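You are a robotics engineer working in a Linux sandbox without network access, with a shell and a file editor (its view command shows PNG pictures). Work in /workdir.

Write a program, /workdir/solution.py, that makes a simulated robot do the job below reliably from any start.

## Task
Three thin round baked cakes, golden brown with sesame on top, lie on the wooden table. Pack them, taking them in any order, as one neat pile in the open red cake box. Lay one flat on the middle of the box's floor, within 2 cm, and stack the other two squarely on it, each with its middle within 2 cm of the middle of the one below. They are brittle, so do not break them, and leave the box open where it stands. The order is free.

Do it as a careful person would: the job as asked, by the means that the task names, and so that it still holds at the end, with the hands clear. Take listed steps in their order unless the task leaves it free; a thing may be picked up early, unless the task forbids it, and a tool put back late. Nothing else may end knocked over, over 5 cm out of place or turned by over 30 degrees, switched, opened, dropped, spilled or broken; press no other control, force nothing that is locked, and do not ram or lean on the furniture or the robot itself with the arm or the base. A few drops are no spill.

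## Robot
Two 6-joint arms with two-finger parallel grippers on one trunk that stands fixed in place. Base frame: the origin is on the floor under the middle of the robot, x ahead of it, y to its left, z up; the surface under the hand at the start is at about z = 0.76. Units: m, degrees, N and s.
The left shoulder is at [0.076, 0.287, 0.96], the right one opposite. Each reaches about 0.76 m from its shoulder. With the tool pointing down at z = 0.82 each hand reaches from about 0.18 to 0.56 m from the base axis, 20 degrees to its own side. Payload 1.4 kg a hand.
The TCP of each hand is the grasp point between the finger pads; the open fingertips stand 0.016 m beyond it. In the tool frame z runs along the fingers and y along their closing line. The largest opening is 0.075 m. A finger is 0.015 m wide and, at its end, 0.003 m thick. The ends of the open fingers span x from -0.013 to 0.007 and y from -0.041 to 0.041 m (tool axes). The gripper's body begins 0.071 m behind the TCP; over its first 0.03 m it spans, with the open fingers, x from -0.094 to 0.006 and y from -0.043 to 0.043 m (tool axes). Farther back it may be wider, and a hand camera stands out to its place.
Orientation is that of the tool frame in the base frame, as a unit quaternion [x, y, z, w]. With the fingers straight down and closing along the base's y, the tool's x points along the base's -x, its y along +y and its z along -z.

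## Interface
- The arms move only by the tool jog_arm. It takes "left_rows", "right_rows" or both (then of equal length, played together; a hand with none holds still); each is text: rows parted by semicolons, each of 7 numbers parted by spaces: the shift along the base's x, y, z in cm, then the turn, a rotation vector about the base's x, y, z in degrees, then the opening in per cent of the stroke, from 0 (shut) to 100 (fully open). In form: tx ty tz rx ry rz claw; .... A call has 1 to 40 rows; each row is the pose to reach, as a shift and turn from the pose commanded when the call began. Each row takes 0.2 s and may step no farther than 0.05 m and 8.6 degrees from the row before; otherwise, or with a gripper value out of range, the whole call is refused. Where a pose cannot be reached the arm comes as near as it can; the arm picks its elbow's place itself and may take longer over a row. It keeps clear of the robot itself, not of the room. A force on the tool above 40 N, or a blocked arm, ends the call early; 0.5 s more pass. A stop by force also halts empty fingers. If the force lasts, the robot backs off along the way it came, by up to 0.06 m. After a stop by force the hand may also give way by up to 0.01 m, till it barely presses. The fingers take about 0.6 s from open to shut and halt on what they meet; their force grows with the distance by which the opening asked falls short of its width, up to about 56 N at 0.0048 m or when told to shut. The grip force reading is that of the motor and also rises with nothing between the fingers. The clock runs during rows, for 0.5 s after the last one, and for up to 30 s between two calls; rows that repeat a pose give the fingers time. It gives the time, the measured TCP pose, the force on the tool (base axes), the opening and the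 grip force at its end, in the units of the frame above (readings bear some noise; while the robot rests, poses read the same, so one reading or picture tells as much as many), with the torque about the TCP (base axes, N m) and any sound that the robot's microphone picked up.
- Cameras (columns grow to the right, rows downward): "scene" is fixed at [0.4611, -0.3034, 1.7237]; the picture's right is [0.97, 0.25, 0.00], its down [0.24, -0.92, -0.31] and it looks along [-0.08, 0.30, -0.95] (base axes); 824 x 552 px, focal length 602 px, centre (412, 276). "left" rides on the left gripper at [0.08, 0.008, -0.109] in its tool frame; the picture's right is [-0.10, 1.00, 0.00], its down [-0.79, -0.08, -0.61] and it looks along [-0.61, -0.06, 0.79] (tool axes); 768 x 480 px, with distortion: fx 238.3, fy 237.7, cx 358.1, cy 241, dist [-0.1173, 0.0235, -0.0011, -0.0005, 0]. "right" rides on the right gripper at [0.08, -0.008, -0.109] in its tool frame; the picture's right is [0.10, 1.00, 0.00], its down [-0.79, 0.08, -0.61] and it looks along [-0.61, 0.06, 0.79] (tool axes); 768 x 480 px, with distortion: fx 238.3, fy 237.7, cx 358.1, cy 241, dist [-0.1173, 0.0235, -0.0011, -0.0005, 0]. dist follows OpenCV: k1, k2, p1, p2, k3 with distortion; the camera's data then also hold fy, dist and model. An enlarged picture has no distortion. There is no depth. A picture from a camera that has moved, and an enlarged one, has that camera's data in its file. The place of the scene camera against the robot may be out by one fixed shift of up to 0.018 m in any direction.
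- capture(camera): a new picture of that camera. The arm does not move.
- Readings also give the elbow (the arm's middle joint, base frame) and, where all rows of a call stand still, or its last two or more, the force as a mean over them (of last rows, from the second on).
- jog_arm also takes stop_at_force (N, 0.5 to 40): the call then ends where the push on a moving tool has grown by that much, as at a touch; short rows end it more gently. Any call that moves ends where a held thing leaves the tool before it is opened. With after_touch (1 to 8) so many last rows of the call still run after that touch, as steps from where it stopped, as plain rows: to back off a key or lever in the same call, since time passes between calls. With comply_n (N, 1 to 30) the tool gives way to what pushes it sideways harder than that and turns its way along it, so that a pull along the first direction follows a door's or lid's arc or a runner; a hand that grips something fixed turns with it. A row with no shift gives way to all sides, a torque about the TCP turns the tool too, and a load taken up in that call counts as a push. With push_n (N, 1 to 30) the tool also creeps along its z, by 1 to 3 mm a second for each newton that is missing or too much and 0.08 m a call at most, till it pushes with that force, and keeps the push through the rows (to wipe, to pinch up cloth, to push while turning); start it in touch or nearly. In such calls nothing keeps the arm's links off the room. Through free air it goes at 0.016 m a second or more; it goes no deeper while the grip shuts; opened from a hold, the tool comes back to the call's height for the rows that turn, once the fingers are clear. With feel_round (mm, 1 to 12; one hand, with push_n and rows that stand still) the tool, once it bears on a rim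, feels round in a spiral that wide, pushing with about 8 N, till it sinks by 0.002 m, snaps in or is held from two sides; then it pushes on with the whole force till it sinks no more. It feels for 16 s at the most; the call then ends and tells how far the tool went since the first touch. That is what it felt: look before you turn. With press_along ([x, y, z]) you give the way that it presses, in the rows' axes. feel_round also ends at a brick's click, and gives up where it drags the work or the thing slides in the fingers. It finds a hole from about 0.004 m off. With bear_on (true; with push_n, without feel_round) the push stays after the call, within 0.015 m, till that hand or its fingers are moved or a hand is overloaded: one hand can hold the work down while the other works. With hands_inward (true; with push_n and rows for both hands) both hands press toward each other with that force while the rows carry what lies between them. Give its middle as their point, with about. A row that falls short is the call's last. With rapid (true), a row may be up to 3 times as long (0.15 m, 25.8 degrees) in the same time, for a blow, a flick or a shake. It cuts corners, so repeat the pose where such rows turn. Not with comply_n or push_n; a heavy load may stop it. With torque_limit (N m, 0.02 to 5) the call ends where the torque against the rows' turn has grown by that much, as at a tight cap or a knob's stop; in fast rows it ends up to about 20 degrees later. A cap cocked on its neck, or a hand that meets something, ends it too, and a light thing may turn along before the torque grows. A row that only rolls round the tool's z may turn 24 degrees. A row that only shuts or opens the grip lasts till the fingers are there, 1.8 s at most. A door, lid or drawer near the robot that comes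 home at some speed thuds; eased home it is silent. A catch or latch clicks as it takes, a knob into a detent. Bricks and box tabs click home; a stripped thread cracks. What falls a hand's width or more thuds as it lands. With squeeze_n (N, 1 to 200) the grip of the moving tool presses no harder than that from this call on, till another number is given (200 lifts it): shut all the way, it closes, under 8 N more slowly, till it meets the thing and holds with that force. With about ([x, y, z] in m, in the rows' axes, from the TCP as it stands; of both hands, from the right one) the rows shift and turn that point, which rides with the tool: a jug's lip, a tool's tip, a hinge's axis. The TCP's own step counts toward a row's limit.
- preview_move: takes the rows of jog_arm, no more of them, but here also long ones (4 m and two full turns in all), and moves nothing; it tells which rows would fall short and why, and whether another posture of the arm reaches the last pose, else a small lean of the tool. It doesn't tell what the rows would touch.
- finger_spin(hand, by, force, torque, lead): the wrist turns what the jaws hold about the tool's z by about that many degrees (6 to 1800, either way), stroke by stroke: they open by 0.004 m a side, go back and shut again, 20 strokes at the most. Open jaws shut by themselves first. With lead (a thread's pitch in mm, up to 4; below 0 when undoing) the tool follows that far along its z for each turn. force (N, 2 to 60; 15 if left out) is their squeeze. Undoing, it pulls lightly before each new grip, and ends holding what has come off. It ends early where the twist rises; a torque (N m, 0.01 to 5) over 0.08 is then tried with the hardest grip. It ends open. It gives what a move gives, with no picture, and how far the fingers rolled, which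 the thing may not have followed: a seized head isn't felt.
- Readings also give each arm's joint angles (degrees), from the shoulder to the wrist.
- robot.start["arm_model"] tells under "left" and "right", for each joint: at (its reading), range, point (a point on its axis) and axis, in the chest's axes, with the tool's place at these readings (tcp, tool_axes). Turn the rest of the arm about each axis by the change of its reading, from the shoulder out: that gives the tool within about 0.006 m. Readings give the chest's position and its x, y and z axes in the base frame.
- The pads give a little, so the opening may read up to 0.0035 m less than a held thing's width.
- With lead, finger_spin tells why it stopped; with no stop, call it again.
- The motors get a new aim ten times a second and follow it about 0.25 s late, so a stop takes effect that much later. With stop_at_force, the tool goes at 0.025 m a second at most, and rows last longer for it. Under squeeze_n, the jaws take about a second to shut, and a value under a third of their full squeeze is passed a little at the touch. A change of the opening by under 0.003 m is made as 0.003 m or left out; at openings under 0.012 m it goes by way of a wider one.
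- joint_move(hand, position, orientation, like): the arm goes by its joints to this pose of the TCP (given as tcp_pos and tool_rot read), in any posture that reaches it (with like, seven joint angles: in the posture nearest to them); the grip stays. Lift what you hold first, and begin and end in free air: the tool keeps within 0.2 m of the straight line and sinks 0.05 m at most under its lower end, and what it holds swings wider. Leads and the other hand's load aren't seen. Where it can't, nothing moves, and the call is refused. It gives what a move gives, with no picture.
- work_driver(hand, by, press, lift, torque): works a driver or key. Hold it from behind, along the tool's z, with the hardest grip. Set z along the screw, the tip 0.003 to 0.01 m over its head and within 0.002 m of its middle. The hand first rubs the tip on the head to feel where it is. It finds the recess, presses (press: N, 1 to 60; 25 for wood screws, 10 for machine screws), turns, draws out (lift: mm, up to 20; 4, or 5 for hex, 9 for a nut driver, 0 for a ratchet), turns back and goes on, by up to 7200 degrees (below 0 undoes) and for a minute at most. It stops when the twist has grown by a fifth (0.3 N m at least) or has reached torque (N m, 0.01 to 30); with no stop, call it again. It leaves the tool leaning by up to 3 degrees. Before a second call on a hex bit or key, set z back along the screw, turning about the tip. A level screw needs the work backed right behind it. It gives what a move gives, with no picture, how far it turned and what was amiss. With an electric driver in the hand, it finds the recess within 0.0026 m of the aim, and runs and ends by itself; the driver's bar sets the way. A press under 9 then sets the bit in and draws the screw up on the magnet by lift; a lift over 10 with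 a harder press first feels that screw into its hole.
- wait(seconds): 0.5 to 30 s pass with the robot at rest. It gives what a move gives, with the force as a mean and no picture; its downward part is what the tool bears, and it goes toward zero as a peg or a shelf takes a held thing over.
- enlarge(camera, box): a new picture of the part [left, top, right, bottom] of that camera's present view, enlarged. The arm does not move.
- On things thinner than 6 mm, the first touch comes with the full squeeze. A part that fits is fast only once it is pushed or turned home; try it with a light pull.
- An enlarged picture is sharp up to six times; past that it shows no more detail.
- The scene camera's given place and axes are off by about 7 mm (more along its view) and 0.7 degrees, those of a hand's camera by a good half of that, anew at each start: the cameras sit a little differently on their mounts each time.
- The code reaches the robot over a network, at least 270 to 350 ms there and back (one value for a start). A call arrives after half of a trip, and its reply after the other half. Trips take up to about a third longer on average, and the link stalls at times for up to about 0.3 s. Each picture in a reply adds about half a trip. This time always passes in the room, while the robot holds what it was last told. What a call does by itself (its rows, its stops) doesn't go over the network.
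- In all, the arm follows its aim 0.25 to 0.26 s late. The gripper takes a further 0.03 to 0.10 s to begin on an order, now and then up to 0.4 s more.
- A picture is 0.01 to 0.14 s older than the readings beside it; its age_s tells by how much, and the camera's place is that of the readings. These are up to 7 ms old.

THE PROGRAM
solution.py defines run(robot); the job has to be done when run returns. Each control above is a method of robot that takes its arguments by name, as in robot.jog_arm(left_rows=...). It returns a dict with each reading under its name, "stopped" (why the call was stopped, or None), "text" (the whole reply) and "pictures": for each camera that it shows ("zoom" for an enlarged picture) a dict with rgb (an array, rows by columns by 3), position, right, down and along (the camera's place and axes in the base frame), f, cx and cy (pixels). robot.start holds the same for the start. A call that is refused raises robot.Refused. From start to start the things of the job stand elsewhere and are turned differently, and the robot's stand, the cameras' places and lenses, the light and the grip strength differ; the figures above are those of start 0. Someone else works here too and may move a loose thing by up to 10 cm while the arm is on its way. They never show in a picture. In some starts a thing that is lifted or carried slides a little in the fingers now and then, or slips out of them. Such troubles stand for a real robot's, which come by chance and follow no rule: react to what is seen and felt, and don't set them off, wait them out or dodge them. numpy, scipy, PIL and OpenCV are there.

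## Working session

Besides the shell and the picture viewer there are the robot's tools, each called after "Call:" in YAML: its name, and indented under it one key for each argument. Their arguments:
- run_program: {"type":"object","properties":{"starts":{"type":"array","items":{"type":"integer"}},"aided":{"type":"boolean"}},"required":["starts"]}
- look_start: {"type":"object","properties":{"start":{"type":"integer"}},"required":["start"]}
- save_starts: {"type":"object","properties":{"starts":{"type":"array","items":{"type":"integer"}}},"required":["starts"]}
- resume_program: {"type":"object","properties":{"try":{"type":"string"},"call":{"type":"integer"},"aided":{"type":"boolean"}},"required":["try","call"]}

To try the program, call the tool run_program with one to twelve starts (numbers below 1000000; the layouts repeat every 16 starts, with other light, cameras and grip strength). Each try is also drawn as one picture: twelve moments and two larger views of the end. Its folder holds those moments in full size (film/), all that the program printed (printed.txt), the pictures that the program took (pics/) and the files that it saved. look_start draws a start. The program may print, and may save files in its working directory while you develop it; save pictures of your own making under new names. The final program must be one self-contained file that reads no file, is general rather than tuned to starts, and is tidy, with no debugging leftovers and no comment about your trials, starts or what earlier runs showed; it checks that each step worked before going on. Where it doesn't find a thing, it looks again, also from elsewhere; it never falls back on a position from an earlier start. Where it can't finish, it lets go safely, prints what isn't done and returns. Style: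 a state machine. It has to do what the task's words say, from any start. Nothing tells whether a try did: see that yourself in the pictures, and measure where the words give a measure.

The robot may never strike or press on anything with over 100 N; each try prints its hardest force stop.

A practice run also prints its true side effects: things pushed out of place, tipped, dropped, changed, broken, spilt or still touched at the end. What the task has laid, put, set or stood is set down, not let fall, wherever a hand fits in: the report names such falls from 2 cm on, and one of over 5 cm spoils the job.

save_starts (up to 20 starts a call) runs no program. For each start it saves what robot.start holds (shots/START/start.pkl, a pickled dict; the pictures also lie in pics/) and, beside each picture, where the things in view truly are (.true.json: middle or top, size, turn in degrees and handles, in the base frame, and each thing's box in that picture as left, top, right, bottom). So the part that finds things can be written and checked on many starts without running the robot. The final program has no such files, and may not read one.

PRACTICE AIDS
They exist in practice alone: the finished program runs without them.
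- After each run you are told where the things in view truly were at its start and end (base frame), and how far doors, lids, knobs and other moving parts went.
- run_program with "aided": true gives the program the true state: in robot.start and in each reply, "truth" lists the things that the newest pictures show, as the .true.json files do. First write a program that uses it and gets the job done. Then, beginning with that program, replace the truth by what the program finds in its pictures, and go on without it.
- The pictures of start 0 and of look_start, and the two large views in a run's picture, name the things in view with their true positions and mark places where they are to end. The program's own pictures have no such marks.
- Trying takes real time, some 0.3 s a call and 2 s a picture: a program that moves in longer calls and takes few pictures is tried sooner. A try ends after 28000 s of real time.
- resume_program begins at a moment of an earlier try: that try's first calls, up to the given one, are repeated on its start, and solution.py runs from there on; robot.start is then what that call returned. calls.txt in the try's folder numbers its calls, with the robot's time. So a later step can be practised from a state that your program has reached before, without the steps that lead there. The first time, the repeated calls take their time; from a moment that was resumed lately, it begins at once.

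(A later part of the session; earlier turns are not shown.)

```bash
cd /workdir/dev && ls && cat build.sh && wc -l p*.py && cat p1_vision.py
```

```text
boxes.pkl
build.sh
ds.py
e1.py
e2.py
ed.py
err_008_start0.pkl
err_008_start15.pkl
err_008_start9.pkl
kin.py
lib0.py
mont.py
old_p1.py
p1_vision.py
p2_motion.py
p3_plan.py
p4_job.py
p9_log.py
sumlog.py
t1.py
t10.py
t11.py
t12.py
t13.py
t14.py
t15.py
t16.py
t17.py
t18.py
t19.py
t2.py
t20.py
t21.py
t3.py
t4.py
t5.py
t6.py
t7.py
t8.py
t9.py
vis.py
cd /workdir/dev
if [ "$1" = final ]; then cat p1_vision.py p2_motion.py p3_plan.py p4_job.py > ../solution.py
else cat p1_vision.py p2_motion.py p3_plan.py p4_job.py p9_log.py $1 > ../solution.py; fi
python3 -m py_compile ../solution.py && python3 -m pyflakes ../solution.py 2>/dev/null | head
  418 p1_vision.py
  183 p2_motion.py
  108 p3_plan.py
  229 p4_job.py
   69 p9_log.py
 1007 total
import collections
import copy
import functools
import itertools

import cv2
import numpy as np
from scipy import ndimage
from scipy.spatial.transform import Rotation

TABLE_Z = 0.76

# The cake: radius against height, from its foot to its crown.
CAKE_R, CAKE_H = 0.035, 0.016
CAKE_PROFILE = np.array([(0.0315, 0.0003), (0.0344, 0.002), (0.0355, 0.005), (0.0349, 0.008), (0.0330, 0.0104),
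                         (0.0285, 0.0129), (0.0190, 0.0155), (0.0100, 0.0165)])

# The box, in its own frame: the origin under its middle, the hinge along the +y wall.
BOX_A, BOX_B, BOX_H, CARD = 0.095, 0.085, 0.05, 0.001
LID_LENGTH, LID_ANGLE, FLAP_LENGTH, FLAP_INSET = 0.171, 98.5, 0.02, 0.01

# The outline of an open finger's end as the hand's camera sees it, in the tool frame.
FINGER_END = np.array([(0.006, 0.0430, -0.002), (0.006, 0.0400, 0.014), (0.006, 0.0375, 0.014),
                       (-0.005, 0.0375, 0.0125), (-0.017, 0.0375, -0.002)])


# ---------------------------------------------------------------- geometry

def rot(vector):
    return Rotation.from_rotvec(vector).as_matrix()


def rot_z(degrees):
    return rot([0, 0, np.radians(degrees)])


def turn_between(a, b):
    """The rotation vector that turns orientation a into b."""
    return Rotation.from_matrix(b @ a.T).as_rotvec()


def norm(v):
    return np.linalg.norm(v, axis=-1)


class Pose:
    def __init__(self, pos, mat=np.eye(3)):
        self.pos, self.mat = np.array(pos, float), np.array(mat, float)

    def apply(self, points):
        return np.asarray(points) @ self.mat.T + self.pos

    def local(self, points):
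        return (np.asarray(points) - self.pos) @ self.mat

    def __matmul__(self, other):
        return Pose(self.apply(other.pos), self.mat @ other.mat)

    def inverse(self):
        return Pose(-self.pos @ self.mat, self.mat.T)

    def nudged(self, step):
        return Pose(self.pos + step[:3], rot(step[3:]) @ self.mat)

    def shifted(self, shift):
        return Pose(self.pos + shift, self.mat)

    @property
    def heading(self):
        return np.degrees(np.arctan2(self.mat[1, 0], self.mat[0, 0]))

    @property
    def lean(self):
        return np.degrees(np.arccos(np.clip(self.mat[2, 2], -1, 1)))


def rectangle(a, b, z):
    return np.array([[-a, -b, z], [a, -b, z], [a, b, z], [-a, b, z]])


def box_faces():
    foot, rim = rectangle(BOX_A, BOX_B, 0), rectangle(BOX_A, BOX_B, BOX_H)
    walls = [np.array([foot[i - 1], foot[i], rim[i], rim[i - 1]]) for i in range(4)]
    c, s = np.cos(np.radians(LID_ANGLE)), np.sin(np.radians(LID_ANGLE))
    hinge = np.array([0, BOX_B, BOX_H])
    top = hinge + LID_LENGTH * np.array([0, -c, s])
    tip = top + FLAP_LENGTH * np.array([0, -s, -c])
    wide, narrow = np.array([BOX_A, 0, 0]), np.array([BOX_A - FLAP_INSET, 0, 0])
    lid = np.array([hinge - wide, hinge + wide, top + wide, top - wide])
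    flap = np.array([top - narrow, top + narrow, tip + narrow, tip - narrow])
    return walls, [lid, flap]


WALLS, LID = box_faces()
MOUTH = rectangle(BOX_A - CARD, BOX_B - CARD, BOX_H)
FLOOR = rectangle(BOX_A - CARD, BOX_B - CARD, CARD)
CAKE_MESH = np.array([(r * np.cos(a), r * np.sin(a), z) for r, z in CAKE_PROFILE
                      for a in np.linspace(0, 2 * np.pi, 72, endpoint=False)])


# ---------------------------------------------------------------- pictures

def camera_pose(picture):
    axes = np.array([picture["right"], picture["down"], picture["along"]]).T
    return Pose(picture["position"], Rotation.from_matrix(axes).as_matrix())


class View:
    """A picture without distortion, with its camera."""

    def __init__(self, picture):
        self.pose = camera_pose(picture)
        self.f = picture["f"]
        self.centre = np.array([picture["cx"], picture["cy"]]) - 0.5
        rgb = picture["rgb"]
        if picture.get("dist") is not None:
            lens = np.array([[self.f, 0, self.centre[0]], [0, picture["fy"], self.centre[1]], [0, 0, 1]])
            self.centre = self.centre + (40, 20)
            flat = np.array([[self.f, 0, self.centre[0]], [0, self.f, self.centre[1]], [0, 0, 1]])
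            maps = cv2.initUndistortRectifyMap(lens, np.array(picture["dist"], float), None, flat,
                                               (rgb.shape[1] + 80, rgb.shape[0] + 40), cv2.CV_32FC1)
            rgb = cv2.remap(rgb, *maps, cv2.INTER_LINEAR)
        self.rgb = rgb.astype(np.float32)
        self.size = np.array(rgb.shape[1::-1])
        r, g, b = np.moveaxis(cv2.GaussianBlur(self.rgb, (0, 0), 0.8), -1, 0)
        self.red = np.clip((r - g - 1.2 * np.abs(g - b)) / (r + 10) / 0.6, 0, 1)
        self.gold = np.clip((g - 0.55 * b) / (r + 4), 0.35, 0.7)
        self.warm = (r - b) / (r + 10)
        self.light = np.maximum(r, g)
        self.hidden = (self.rgb.max(axis=2) == 0).astype(np.uint8) * (picture.get("dist") is not None)

    def without(self, faces):
        """This view, less what these faces hide."""
        view = copy.copy(self)
        view.hidden = self.hidden | cv2.dilate(self.fill(faces, 1), np.ones((5, 5), np.uint8))
        return view

    def project(self, points):
        q = self.pose.local(points)
        return self.centre + self.f * q[..., :2] / np.maximum(q[..., 2:], 1e-3)

    def shows(self, points, border=4):
        px = self.project(points)
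        inside = np.all((px > border) & (px < self.size - border), axis=-1)
        return inside & (self.pose.local(points)[..., 2] > 0.02) & (sample(self.hidden, px) == 0)

    def ray(self, px):
        ray = self.pose.mat @ np.append((np.asarray(px) - self.centre) / self.f, 1)
        return ray / norm(ray)

    def on_level(self, px, z):
        ray = self.ray(px)
        return self.pose.pos + ray * (z - self.pose.pos[2]) / ray[2]

    def fill(self, faces, scale):
        """A mask of these convex faces or bodies, at this scale of the picture."""
        mask = np.zeros((self.size[::-1] * scale).astype(int), np.uint8)
        for face in faces:
            depth = self.pose.local(face)[:, 2] - 0.012
            kept = []
            for i in range(len(face)):
                if depth[i - 1] * depth[i] < 0:
                    kept.append(face[i] + (face[i - 1] - face[i]) * depth[i] / (depth[i] - depth[i - 1]))
                if depth[i] >= 0:
                    kept.append(face[i])
            if len(kept) > 2:
                px = (self.project(np.array(kept)) + 0.5) * scale - 0.5
                cv2.fillConvexPoly(mask, cv2.convexHull(np.round(px * 16).astype(np.int32)), 1, shift=4)
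        return mask


def sample(image, px):
    px = np.asarray(px, np.float32)
    flat = px.reshape(-1, px.shape[-2], 2)
    values = cv2.remap(image, flat[..., 0], flat[..., 1], cv2.INTER_LINEAR)
    return values.reshape(px.shape[:-1] + image.shape[2:])


def find_steps(image, px, normal, reach, width):
    """Along each outward normal: how far off the image's strongest fall or change of colour lies, and its size."""
    offsets = np.arange(-reach - width, reach + width + 0.01, 0.5)
    k = int(round(2 * width))
    lines = px[:, None] + offsets[:, None] * normal[:, None]
    along = width * normal[:, None, ::-1] * (1, -1)
    profile = np.mean([sample(image, lines + aside * along) for aside in (-1, -0.5, 0, 0.5, 1)], axis=0)
    fall = ndimage.correlate1d(profile, np.r_[np.ones(k), 0, -np.ones(k)] / k, axis=1)[:, k:-k]
    fall = norm(fall) if image.ndim == 3 else fall
    offsets = offsets[k:-k]
    best = np.argmax(fall * (1 - 0.3 * (offsets / reach) ** 2), axis=1).clip(1, len(offsets) - 2)
    a, b, c = (fall[np.arange(len(px)), best + d] for d in (-1, 0, 1))
    return offsets[best] + 0.5 * np.clip(0.5 * (c - a) / np.maximum(2 * b - a - c, 1e-6), -1, 1), b


def fit_outline(view, pose, prior, spread, outline, image, least, reaches, grain=1.0, pivot=None):
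    """Move a model until its outline lies on the edges of the image. Gives the pose and the share that fits.

    The spread tells how far the model may be shifted from the prior, and turned about the pivot.
    """
    lever = np.eye(6)
    if pivot is not None:
        lever[:3, 3:] = np.cross(np.eye(3), prior.pos - pivot)
    stiffness, share = lever.T @ np.diag(spread ** -2.0) @ lever, 0.0
    for reach in reaches:
        points, normal = outline(view, pose)
        if len(points) < 20:
            return pose, 0.0
        px = view.project(pose.apply(points))
        shift, height = find_steps(image, px, normal, np.ceil(reach * grain), max(2, np.ceil(0.5 * grain)))
        weight = np.clip(height / least - 0.5, 0, 1)
        slope = np.stack([((view.project(pose.nudged(d * 1e-5).apply(points)) - px) * normal).sum(1) / 1e-5
                          for d in np.eye(6)], 1)
        away = np.r_[pose.pos - prior.pos, turn_between(prior.mat, pose.mat)]
        scale, step = grain * max(0.6, reach / 4), np.zeros(6)
        for _ in range(5):
            w = weight / (1 + ((shift - slope @ step) / scale) ** 2) / (3 * scale) ** 2
            step = np.linalg.solve(slope.T @ (slope * w[:, None]) + stiffness, slope.T @ (w * shift) - stiffness @ away)
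        pose = pose.nudged(step)
        share = np.mean((weight > 0.3) & (np.abs(shift - slope @ step) < 1.3 * grain))
    return pose, share


# ---------------------------------------------------------------- the fingers

def finger_outline(view, pose):
    """Points on the outline of both fingers' ends, with the normals that lead into the fingers."""
    points, normal = [], []
    for sign in (-1, 1):
        line = FINGER_END * (1, sign, 1)
        for p, q in zip(line, line[1:]):
            count = max(2, int(norm(q - p) / 0.0012))
            points.append(p + ((np.arange(count) + 0.5) / count)[:, None] * (q - p))
            along = np.diff(view.project(pose.apply([p, q])), axis=0)[0]
            normal.append(np.tile(sign * along[::-1] * (1, -1) / norm(along), (count, 1)))
    return np.vstack(points), np.vstack(normal)


def hand_bodies(tool, width):
    """The corners of both fingers and of the gripper's body."""
    corners = np.array([(x, width / 2 + y, z) for z, back, thick in [(0.016, -0.008, 0.004), (-0.07, -0.085, 0.028)]
                        for x in (back, 0.007) for y in (0, thick)])
    body = np.array(list(itertools.product((-0.094, 0.006), (-0.05, 0.05), (-0.068, -0.13))))
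    return [tool.apply(part) for part in (corners, corners * (1, -1, 1), body)]


def fit_fingers(view, tool):
    """The open hand as its own camera sees it, and the share of its outline that fits."""
    image = view.light / (view.light + 70)
    points, normal = finger_outline(view, tool)
    shifts = np.mgrid[-24:25, -24:25].reshape(2, -1).T[:, None]
    px = view.project(tool.apply(points)) + shifts
    fall = sample(image, px - 2 * normal) - sample(image, px + 2 * normal)
    shift = shifts[np.argmax(np.minimum(fall, 0.12).mean(1)), 0]
    depth = view.pose.local(tool.apply(points.mean(0)))[2]
    start = tool.shifted(view.pose.mat[:, :2] @ shift * depth / view.f)
    spread = np.array([0.02, 0.02, 0.02, 1e-4, 1e-4, 1e-4])
    return fit_outline(view, start, tool, spread, finger_outline, image, 0.06, (4, 3, 2, 2))


# ---------------------------------------------------------------- the box

def draw_box(view, pose, scale):
    """Masks of the box's red card and of its white floor."""
    def fill(faces):
        return view.fill([pose.apply(face) for face in faces], scale)
    lid = fill(LID)
    floor = fill([MOUTH]) & fill([FLOOR]) & ~lid & (pose.local(view.pose.pos)[2] > BOX_H)
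    return (fill(WALLS + [MOUTH]) | lid) & ~floor, floor


def box_outline(view, pose):
    """Model points where red meets something else, with the normals that lead out of the red."""
    points, ahead = [], []
    for face in WALLS + LID + [MOUTH, FLOOR]:
        for p, q in zip(face, np.roll(face, 1, 0)):
            share = (np.arange(0.002, norm(q - p), 0.004) / norm(q - p))[:, None]
            points.append(p + share * (q - p))
            ahead.append(p + (share + 0.001) * (q - p))
    points = np.vstack(points)
    px = view.project(pose.apply(points))
    along = view.project(pose.apply(np.vstack(ahead))) - px
    normal = along[:, ::-1] * (1, -1) / (norm(along)[:, None] + 1e-12)
    red = draw_box(view, pose, 2)[0].astype(np.float32)
    fall = sample(red, 2 * (px - 0.9 * normal) + 0.5) - sample(red, 2 * (px + 0.9 * normal) + 0.5)
    keep = (np.abs(fall) > 0.8) & view.shows(pose.apply(points))
    return points[keep], (normal * np.sign(fall)[:, None])[keep]


def match_box(view, pose, reach):
    """Slide the drawn box over the picture, by up to so many pixels: the best likeness, and that shift."""
    mask = cv2.GaussianBlur(draw_box(view, pose, 0.5)[0].astype(np.float32), (0, 0), 1)
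    x, y, w, h = cv2.boundingRect(cv2.dilate((mask > 0.1).astype(np.uint8), np.ones((9, 9), np.uint8)))
    if w * h < 100:
        return 0.0, np.zeros(2)
    red = cv2.resize(np.clip(view.red * 2 - 0.6, 0, 1), mask.shape[::-1], interpolation=cv2.INTER_AREA)
    red = np.pad(cv2.GaussianBlur(red, (0, 0), 1), reach // 2)[y:y + h + reach, x:x + w + reach]
    mask = mask[y:y + h, x:x + w]
    common = cv2.matchTemplate(red, mask, cv2.TM_CCORR)
    total = cv2.matchTemplate(red ** 2, np.ones_like(mask), cv2.TM_CCORR) + np.sum(mask ** 2)
    _, likeness, _, at = cv2.minMaxLoc(2 * common / total)
    return likeness, 2.0 * (np.array(at) - reach // 2)


def fit_box(view, start, prior, spread, reaches=(10, 7, 5, 3, 3, 2, 2), pivot=None):
    return fit_outline(view, start, prior, spread, box_outline, view.red, 0.2, reaches, pivot=pivot)


def screens(box, eye, point):
    """The faces of the box that stand between the eye and the point."""
    faces = [box.apply(face) for face in WALLS + LID]
    normals = [np.cross(face[1] - face[0], face[3] - face[0]) for face in faces]
    return [face for face, n in zip(faces, normals) if ((eye - face[0]) @ n) * ((point - face[0]) @ n) < 0]


def find_box(view):
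    """The box in a picture from above, or None."""
    rows, columns = np.nonzero(view.red > 0.7)
    spots = np.array([view.on_level(px, TABLE_Z + BOX_H) for px in zip(columns[::5], rows[::5])]).reshape(-1, 3)
    spots = spots[(spots[:, 0] > 0.25) & (norm(spots[:, :2]) < 1.0)]
    if len(spots) < 40:
        return None
    middle, tries = np.append(np.median(spots[:, :2], axis=0), TABLE_Z), []
    for heading in range(0, 360, 6):
        pose = Pose(middle, rot_z(heading))
        for reach in (200, 30):
            likeness, shift = match_box(view, pose, reach)
            pose = Pose(view.on_level(view.project(pose.pos) + shift, TABLE_Z), pose.mat)
        tries.append((likeness, heading, pose))
    spread = np.array([0.02, 0.02, 0.015, 0.012, 0.012, 0.15])
    fits = [fit_box(view, pose, pose, spread) for _, _, pose in sorted(tries, reverse=True)[:3]]
    pose, share = max(fits, key=lambda fit: fit[1])
    return pose if share > 0.55 else None


def refind_box(view, expected, spread):
    """The box as a hand's camera sees it near where it is expected, and the share of its outline that fits."""
    eye, reaches = view.pose.pos, (16, 10, 7, 5, 3, 3, 2, 2)
    best = fit_box(view, expected, expected, spread, reaches, eye)
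    for scale in (1.0, 0.88, 1.13):
        if best[1] > 0.8:
            break
        pose = Pose(eye + scale * (expected.pos - eye), expected.mat)
        _, shift = match_box(view, pose, 60)
        px = np.clip(view.project(pose.apply([0, 0, BOX_H])), 0, view.size)
        turn = rot(np.cross(view.ray(px), view.ray(px + shift)))
        pose = Pose(eye + turn @ (pose.pos - eye), turn @ pose.mat)
        best = max(best, fit_box(view, pose, expected, spread, (24,) + reaches, eye), key=lambda fit: fit[1])
    return best


# ---------------------------------------------------------------- the cakes

def cake_outline(view, pose):
    px = view.project(pose.apply(CAKE_MESH))
    hull = cv2.convexHull(px.astype(np.float32), returnPoints=False)[:, 0]
    hull = np.append(hull, hull[0])
    way = np.r_[0, np.cumsum(norm(np.diff(px[hull], axis=0)))]
    at = np.linspace(0, way[-1], 120, endpoint=False)
    points = np.stack([np.interp(at, way, CAKE_MESH[hull, i]) for i in range(3)], 1)
    ring = view.project(pose.apply(points))
    along = np.roll(ring, -1, 0) - np.roll(ring, 1, 0)
    normal = along[:, ::-1] * (1, -1) / (norm(along)[:, None] + 1e-12)
    normal *= np.sign(np.sum(normal * (ring - ring.mean(0))))
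    keep = view.shows(pose.apply(points))
    return points[keep], normal[keep]


def circle(radius, z, count=36):
    angle = np.linspace(0, 2 * np.pi, count, endpoint=False)
    return np.stack([radius * np.cos(angle), radius * np.sin(angle), np.full(count, z)], 1)


def fit_cake(view, pose, spread):
    """Fit a cake near this pose to the edges in the picture. Gives its pose and the share of its outline that fits."""
    grain = max(0.7, 0.001 * view.f / max(view.pose.local(pose.pos)[2], 0.05))
    r, g, b = np.moveaxis(cv2.GaussianBlur(view.rgb, (0, 0), max(0.7, grain / 3)), -1, 0)
    image = np.dstack([np.log(g + 12) / 0.5, (g - 0.55 * b) / (r + 4) / 0.07, (g - b) / (g + 6) / 0.3])
    points, normal = cake_outline(view, pose)
    if len(points) < 40:
        return pose, 0.0
    offsets = np.mgrid[-2.4:2.41:0.2, -2.4:2.41:0.2, -2.4:2.41:0.4].reshape(3, -1).T
    offsets = offsets[norm(offsets) < 2.5]
    px = view.project(pose.apply(points) + (offsets * spread[:3])[:, None])
    across = max(1.0, grain) * normal
    step = norm(sample(image, px - across) - sample(image, px + across))
    offset = offsets[np.argmax(np.minimum(step, 1).mean(1) - 0.015 * norm(offsets) ** 2)]
    start = pose.shifted(offset * spread[:3])
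    return fit_outline(view, start, pose, spread, cake_outline, image, 0.4, (4, 3, 2, 2), grain)


def sesame(view, pose):
    """How speckled the top of a cake at this pose is, and how warm the colour of its rim."""
    grid = np.mgrid[-0.02:0.0201:0.001, -0.02:0.0201:0.001].transpose(1, 2, 0)
    top = np.dstack([grid, np.full(grid.shape[:2], CAKE_H)])
    blue = np.log(sample(view.rgb, view.project(pose.apply(top)))[..., 2] + 15)
    speckle = cv2.GaussianBlur(blue, (0, 0), 0.7) - cv2.GaussianBlur(blue, (0, 0), 3)
    rim = circle(0.029, 0.012)
    return np.mean(np.abs(speckle[norm(grid) < 0.02])), np.percentile(sample(view.warm, view.project(pose.apply(rim))), 30)


def find_cakes(view, z, middle, half, spread, most=8):
    """The cakes that lie at about this level within a window of the table, the clearest first."""
    step = 0.002
    grid = np.mgrid[-half[0]:half[0]:step, -half[1]:half[1]:step].transpose(1, 2, 0) + middle[:2]
    points = np.dstack([grid, np.full(grid.shape[:2], z + 0.008)])
    px = view.project(points)
    gold = np.where(view.shows(points), sample(view.gold, px), 0.4).astype(np.float32)
    gold = np.where(sample(view.warm, px) > 0.2, gold, np.minimum(gold, 0.42))
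    radius = norm(np.mgrid[-25:26, -25:26].transpose(1, 2, 0)) * step
    inner, outer = (radius > 0.02) & (radius < 0.033), (radius > 0.037) & (radius < 0.048)
    score = cv2.filter2D(gold, -1, (inner / inner.sum() - outer / outer.sum()).astype(np.float32))
    peaks = np.argwhere((score == ndimage.maximum_filter(score, 15)) & (score > 0.015))
    found = []
    for i, j in sorted(peaks.tolist(), key=lambda p: -score[p[0], p[1]])[:most]:
        pose, share = fit_cake(view, Pose([*grid[i, j], z]), spread)
        speckle, warm = sesame(view, pose)
        if share > 0.55 and speckle > 0.04 and warm > 0.3 and all(norm(pose.pos - p.pos) > 0.02 for p, _ in found):
            found.append((pose, share))
    return [pose for pose, _ in sorted(found, key=lambda fit: -fit[1])]
```

```bash
cd /workdir/dev && cat p2_motion.py p3_plan.py
```

```text
# ---------------------------------------------------------------- the hand and its room

CAMERA = np.array([0.087, 0.0, -0.118, 0.015])  # a sphere round the hand's camera, in the tool frame


def hand_pose(pos, heading, tilt):
    """The fingers point down, tilted towards the heading; they close along a level line."""
    return Pose(pos, rot_z(heading) @ rot([0, -np.radians(tilt), 0]) @ np.diag([-1.0, 1.0, -1.0]))


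def hand_spheres(side):
    """Spheres (x, y, z, radius) in the tool frame that cover the open hand and its camera."""
    spheres = []
    for z, back, y, radius in [(0.012, -0.004, 0.039, 0.004), (0.0, -0.012, 0.041, 0.005),
                               (-0.012, -0.024, 0.0425, 0.0065), (-0.025, -0.036, 0.0445, 0.008),
                               (-0.04, -0.046, 0.047, 0.01), (-0.055, -0.06, 0.05, 0.012),
                               (-0.07, -0.083, 0.051, 0.013)]:
        spheres += [(x, s * y, z, radius) for x in np.linspace(back, 0.007 - radius, 4) for s in (-1, 1)]
    spheres += [(x, y, -0.085, 0.018) for x in np.linspace(-0.078, -0.012, 4) for y in np.linspace(-0.033, 0.033, 4)]
    spheres += [(-0.044, 0, -0.11, 0.034), (-0.075, 0, -0.105, 0.022), (-0.044, 0, -0.135, 0.034)]
    y = 0.008 if side == "left" else -0.008
    spheres += [(x, y, -0.12, 0.007) for x in np.arange(-0.01, 0.075, 0.01)] + [CAMERA + (0, y, 0, 0)]
    return np.array(spheres)


def box_gap(box, points, radii):
    faces = np.array(WALLS + LID)
    sides = faces[:, [1, 3]] - faces[:, :1]
    offset = box.local(points)[:, None] - faces.mean(1)
    share = np.clip(np.einsum("pfx,fsx->pfs", offset, sides) / norm(sides) ** 2, -0.5, 0.5)
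    return (norm(offset - np.einsum("pfs,fsx->pfx", share, sides)).min(1) - radii).min()


def cake_gap(cake, points, radii):
    offset = points - cake
    aside, above = norm(offset[..., :2]) - CAKE_R, offset[..., 2] - CAKE_H
    return (np.hypot(np.maximum(aside, 0), np.maximum(above, 0)) - radii).min()


def between(a, b, share):
    return Pose(a.pos + share * (b.pos - a.pos), rot(share * turn_between(a.mat, b.mat)) @ a.mat)


def distance(a, b):
    """How far apart two poses are, a radian counting as 0.25 m."""
    return max(norm(b.pos - a.pos), 0.25 * norm(turn_between(a.mat, b.mat)))


def steps(poses, stride):
    """Evenly spaced poses along a chain of poses, without the first."""
    out = []
    for a, b in zip(poses, poses[1:]):
        count = int(np.ceil(distance(a, b) / stride))
        out += [between(a, b, (k + 1) / count) for k in range(count)]
    return out or [poses[-1]]


class Arm:
    """One arm. Its readings and the world differ by an error that its camera measures."""

    def __init__(self, robot, side):
        self.robot, self.side = robot, side
        self.sign = 1 if side == "left" else -1
        self.spheres = hand_spheres(side)
        model = robot.start["arm_model"][side]
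        chest = Pose(robot.start["chest position"], np.array(robot.start["chest axes"]).T)
        base, shoulder, _, elbow, pitch, swing, roll = np.array(model["point"])
        axis = np.array(model["axis"][6])
        wrist = roll + axis * np.dot(swing - roll, axis)
        self.base = chest.apply([base[0], base[1], shoulder[2]])
        self.links = norm((shoulder - base)[:2]), norm(elbow - shoulder), norm(pitch - elbow), norm(wrist - pitch)
        self.wrist = np.array(model["tool_axes"]) @ (wrist - model["tcp"])
        self.shift, self.twist = np.zeros(3), np.eye(3)
        self.mount, self.gauged, self.error_at_box = None, False, None
        self.opening = 100
        self.take(robot.start)
        self.aim = self.read
        self.eye = self.read.inverse() @ camera_pose(robot.start["pictures"][side])

    def take(self, reply):
        self.reply = reply
        self.read = Pose(reply[self.side + "_tcp_pos"], Rotation.from_quat(reply[self.side + "_tool_rot"]).as_matrix())
        self.width, self.squeeze = reply[self.side + "_gripper_width"], reply[self.side + "_finger_force"]

    @property
    def pose(self):
        return Pose(self.read.pos + self.shift, self.twist @ self.read.mat)

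    def as_read(self, pose):
        return Pose(pose.pos - self.shift, self.twist.T @ pose.mat)

    def glance(self, cake=None):
        """A picture from this hand, placed in the world as well as is known; enlarged round a cake if one is given."""
        if cake is None:
            picture = self.robot.capture(camera=self.side)["pictures"][self.side]
        else:
            x, y, depth = (self.pose @ self.eye).local(cake + (0, 0, CAKE_H / 2))
            lens = self.robot.start["pictures"][self.side]
            size = np.array(lens["rgb"].shape[1::-1])
            half = size * min(0.4, lens["f"] * 0.075 / depth / size[0])
            middle = lens["f"] * np.array([x, y]) / depth * (1 + lens["dist"][0] * min(1, (x * x + y * y) / depth ** 2))
            middle = np.clip(middle + (lens["cx"], lens["cy"]), half, size - half)
            window = [int(v) for v in np.r_[middle - half, middle + half]]
            picture = self.robot.enlarge(camera=self.side, box=window)["pictures"]["zoom"]
        view = View(picture)
        self.read = view.pose @ self.eye.inverse()
        if not self.gauged and cake is None:
            seen, share = fit_fingers(view, self.read)
            self.mount = self.read.local(seen.pos) if share > 0.8 else self.mount
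        view.pose = self.pose @ (self.eye if self.mount is None else self.eye.shifted(-self.mount))
        return view.without(hand_bodies(self.pose, self.width))

    def bearing(self, point):
        offset = point - self.shift - self.base
        return np.degrees(np.arctan2(offset[1], offset[0]))

    def posture(self, pose):
        """The reach to spare at this pose (below 0: out of reach), and the spheres of the hand and the forearm."""
        read = self.as_read(pose)
        offset, upper, fore, neck = self.links
        wrist = read.apply(self.wrist)
        out = (wrist - self.base) * (1, 1, 0)
        out /= norm(out)
        across = np.cross((0, 0, 1), out)
        swing = read.mat[:, 2] @ across
        link = read.mat[:, 2] - swing * across
        link /= norm(link)
        front = np.cross(link, across)
        pitch, shoulder = wrist - neck * link, self.base + offset * out
        span = norm(pitch - shoulder)
        line = (pitch - shoulder) / span
        part = min(upper, (upper ** 2 - fore ** 2 + span ** 2) / (2 * span))
        elbow = shoulder + part * line + np.sqrt(max(upper ** 2 - part ** 2, 0)) * np.cross(line, across)
        bend = np.arccos(np.clip((pitch - elbow) @ link / norm(pitch - elbow), -1, 1))
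        roll = np.arccos(np.clip(-read.mat[:, 0] @ front, -1, 1))
        camera = read.apply(self.spheres[-1, :3])
        spare = min(upper + fore - span, span - 0.12, 0.1 * (np.radians(100) - bend), 0.1 * (np.radians(112) - roll),
                    0.1 * (0.95 - abs(swing)), max(camera[0] - 0.18, camera[2] - 0.92, abs(camera[1]) - 0.46))
        links = np.array([wrist, wrist + 0.04 * front, pitch] + [pitch + k * (elbow - pitch) for k in (0.2, 0.4, 0.6)])
        points = np.vstack([pose.apply(self.spheres[:, :3]), links + self.shift])
        return spare, points, np.r_[self.spheres[:, 3], 0.04, 0.045, 0.05, 0.04, 0.04, 0.04]

    def jog(self, aims, rest=0, **options):
        """Play these poses, given as read. True if the arm followed them."""
        aims = list(aims) + [aims[-1]] * rest
        for first in range(0, len(aims), 40):
            batch = aims[first:first + 40]
            rows = [np.r_[100 * (a.pos - self.aim.pos), np.degrees(turn_between(self.aim.mat, a.mat)), self.opening]
                    for a in batch]
            text = ";".join(" ".join(f"{v:.3f}" for v in row) for row in rows)
            self.take(self.robot.jog_arm(**{self.side + "_rows": text}, **options))
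            self.aim = batch[-1]
            if self.reply["stopped"] or distance(self.aim, self.read) > 0.025:
                self.aim = self.read
                return False
        return True

    def move(self, *poses, stride=0.025, **options):
        return self.jog(steps([self.aim] + [self.as_read(p) for p in poses], stride), **options)

    def step(self, miss, stride):
        """Move the aim by this shift and turn, so that the joints' lag stays as it is."""
        return self.jog(steps([self.aim, self.aim.nudged(miss)], stride), rest=2)

    def miss(self, goal):
        return np.r_[goal.pos - self.pose.pos, turn_between(self.pose.mat, goal.mat)]

    def ease(self, goal, stride=0.008, within=(0.002, 0.002, 0.0025), tries=4):
        """Go to a near pose, and make up for the joints' friction step by step. False if something is in the way."""
        for k in range(tries):
            miss = self.miss(goal)
            off = np.abs(miss) > np.r_[within, 0.02, 0.02, 0.02]
            if not off.any():
                break
            if not self.step(miss * off * 0.85 if k else miss, stride) or norm((self.aim.pos - self.read.pos)[:2]) > 0.012:
                return False
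        return True

    def grip(self, opening, **options):
        self.opening = opening
        return self.jog([self.aim], rest=2, **options)


# ---------------------------------------------------------------- planning

UP = np.array([0.0, 0.0, 1.0])
FINGER_CORNER = np.array([0.007, 0.0, 0.016])   # the lowest point of a tilted finger, in the tool frame
TIP_GAP, GRIP_DEPTH = 0.002, 0.002              # that corner holds a cake this far above its foot and past its middle
RUN_UP = 0.025                                  # the fingers come down this far behind their grip, then slide in
CARRY_Z = TABLE_Z + BOX_H + 0.03                # the level of a carried cake's foot
PICK_TILT = 48                                  # beyond this the hand's camera comes too near the table
HELD = circle(CAKE_R - 0.008, 0.008, 12)

Grip = collections.namedtuple("Grip", "cost spot heading tilt")


def ahead(heading):
    return rot_z(heading)[:, 0]


def grip_pose(grip, back=0.0, up=0.0):
    """The hand that holds a cake at the grip's spot, drawn back and raised by so much."""
    mat = hand_pose(grip.spot, grip.heading, grip.tilt).mat
    corner = grip.spot + (TIP_GAP + up) * UP + (GRIP_DEPTH - back) * ahead(grip.heading)
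    pose = Pose(corner - mat @ FINGER_CORNER, mat)
    return pose.shifted(UP * max(0.0, TABLE_Z + CAMERA[3] + 0.002 - pose.apply(CAMERA[:3])[2]))


def raised(grip, back=0.0):
    return grip_pose(grip, back, CARRY_Z - grip.spot[2])


def crowding(margin, least, plenty):
    """A cost that grows as a margin shrinks from plenty to the least that will do."""
    return np.inf if margin < least else (max(0.0, plenty - margin) / (plenty - least)) ** 2


def room(arm, poses, box, cakes=(), held=None):
    """The least reach to spare, and the least gap to the box and the cakes, over these poses."""
    spare = gap = np.inf
    for pose in poses:
        reach, points, radii = arm.posture(pose)
        if held is not None:
            points = np.vstack([points, pose.apply(held.apply(HELD))])
            radii = np.r_[radii, np.full(len(HELD), 0.008)]
        spare = min(spare, reach)
        gap = min([gap, box_gap(box, points, radii)] + [cake_gap(cake, points, radii) for cake in cakes])
    return spare, gap


def plan_place(arm, box, spot, tilt, cakes, slack):
    """The best way to set a cake down at the spot, or up to the slack nearer to the arm."""
    bearing, best = arm.bearing(spot), Grip(np.inf, spot, 0, tilt)
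    for short in np.unique([0, slack / 2, slack]):
        for turn in range(-36, 37, 6):
            grip = Grip(0, spot - short * ahead(bearing), bearing + turn, tilt)
            if arm.posture(grip_pose(grip))[0] < 0.003:
                continue
            spare, gap = room(arm, steps([raised(grip), grip_pose(grip)], 0.02) + [raised(grip)], box, cakes)
            cost = (crowding(spare, 0.003, 0.025) + 2 * crowding(gap, 0.003, 0.02) + (short / 0.015) ** 2
                    + (turn / 90) ** 2 + (max(0, tilt - 35) / 30) ** 2)
            best = min(best, grip._replace(cost=cost), key=lambda g: g.cost)
    return best


def plan_pick(arm, box, spot, tilt, cakes):
    """The best way to take the cake at the spot, with the box in the camera's view if that can be."""
    bearing, best = arm.bearing(spot), Grip(np.inf, spot, 0, tilt)
    for turn in range(-72, 73, 6):
        grip = Grip(0, spot, bearing + turn, tilt)
        spare, gap = room(arm, [grip_pose(grip), grip_pose(grip, RUN_UP), raised(grip, RUN_UP), raised(grip)], box, cakes)
        sight = (box.pos - grip_pose(grip).apply(CAMERA[:3])) @ rot_z(grip.heading)
        aside = abs(np.degrees(np.arctan2(sight[1], sight[0])))
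        cost = (crowding(spare, 0.003, 0.025) + 2 * crowding(gap, 0.003, 0.025) + (turn / 70) ** 2
                + min(0.5, (max(0, aside - 30) / 40) ** 2))
        best = min(best, grip._replace(cost=cost), key=lambda g: g.cost)
    return best


def plan_route(arm, start, goal, box, held=None):
    """Poses that lead to the goal round the box's lid: back towards the arm's foot, across and out again. Or None."""
    def stopovers(end, up):
        bearing = arm.bearing(end.pos)
        heading = np.degrees(np.arctan2(end.mat[0, 1], end.mat[1, 1]))
        facing = rot_z(bearing + heading) @ end.mat
        return [Pose(end.pos - back * ahead(bearing) + up * UP, mat)
                for back in (0.0, 0.05, 0.1, 0.16, 0.22, 0.28) for mat in ([end.mat, facing] if back else [end.mat])]

    routes = [[out, into, goal] for up in (0.0, 0.07, 0.2)
              for out, into in itertools.product(stopovers(start, up), stopovers(goal, up))]
    fits = functools.lru_cache(None)(lambda pose: room(arm, [pose], box, held=held))
    spare_at_ends, gap_at_ends = np.minimum(fits(start), fits(goal))
    least_spare, least_gap = min(0.002, spare_at_ends - 0.004), min(0.008, gap_at_ends - 0.002)

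    def penalty(spare, gap):
        return 0.1 * crowding(spare, least_spare, 0.005) + 0.4 * crowding(gap, least_gap, min(0.035, gap_at_ends))

    def floor(route):
        length = sum(distance(a, b) for a, b in zip([start] + route, route))
        return length, length + penalty(*np.min([fits(pose) for pose in route], axis=0))

    best, least = None, np.inf
    for (length, bound), route in sorted(zip(map(floor, routes), routes), key=lambda option: option[0][1]):
        if bound >= least - 0.02:
            break
        cost = length + penalty(*room(arm, steps([start] + route, 0.02), box, held=held))
        if cost < least:
            best, least = route, cost
    return best
```

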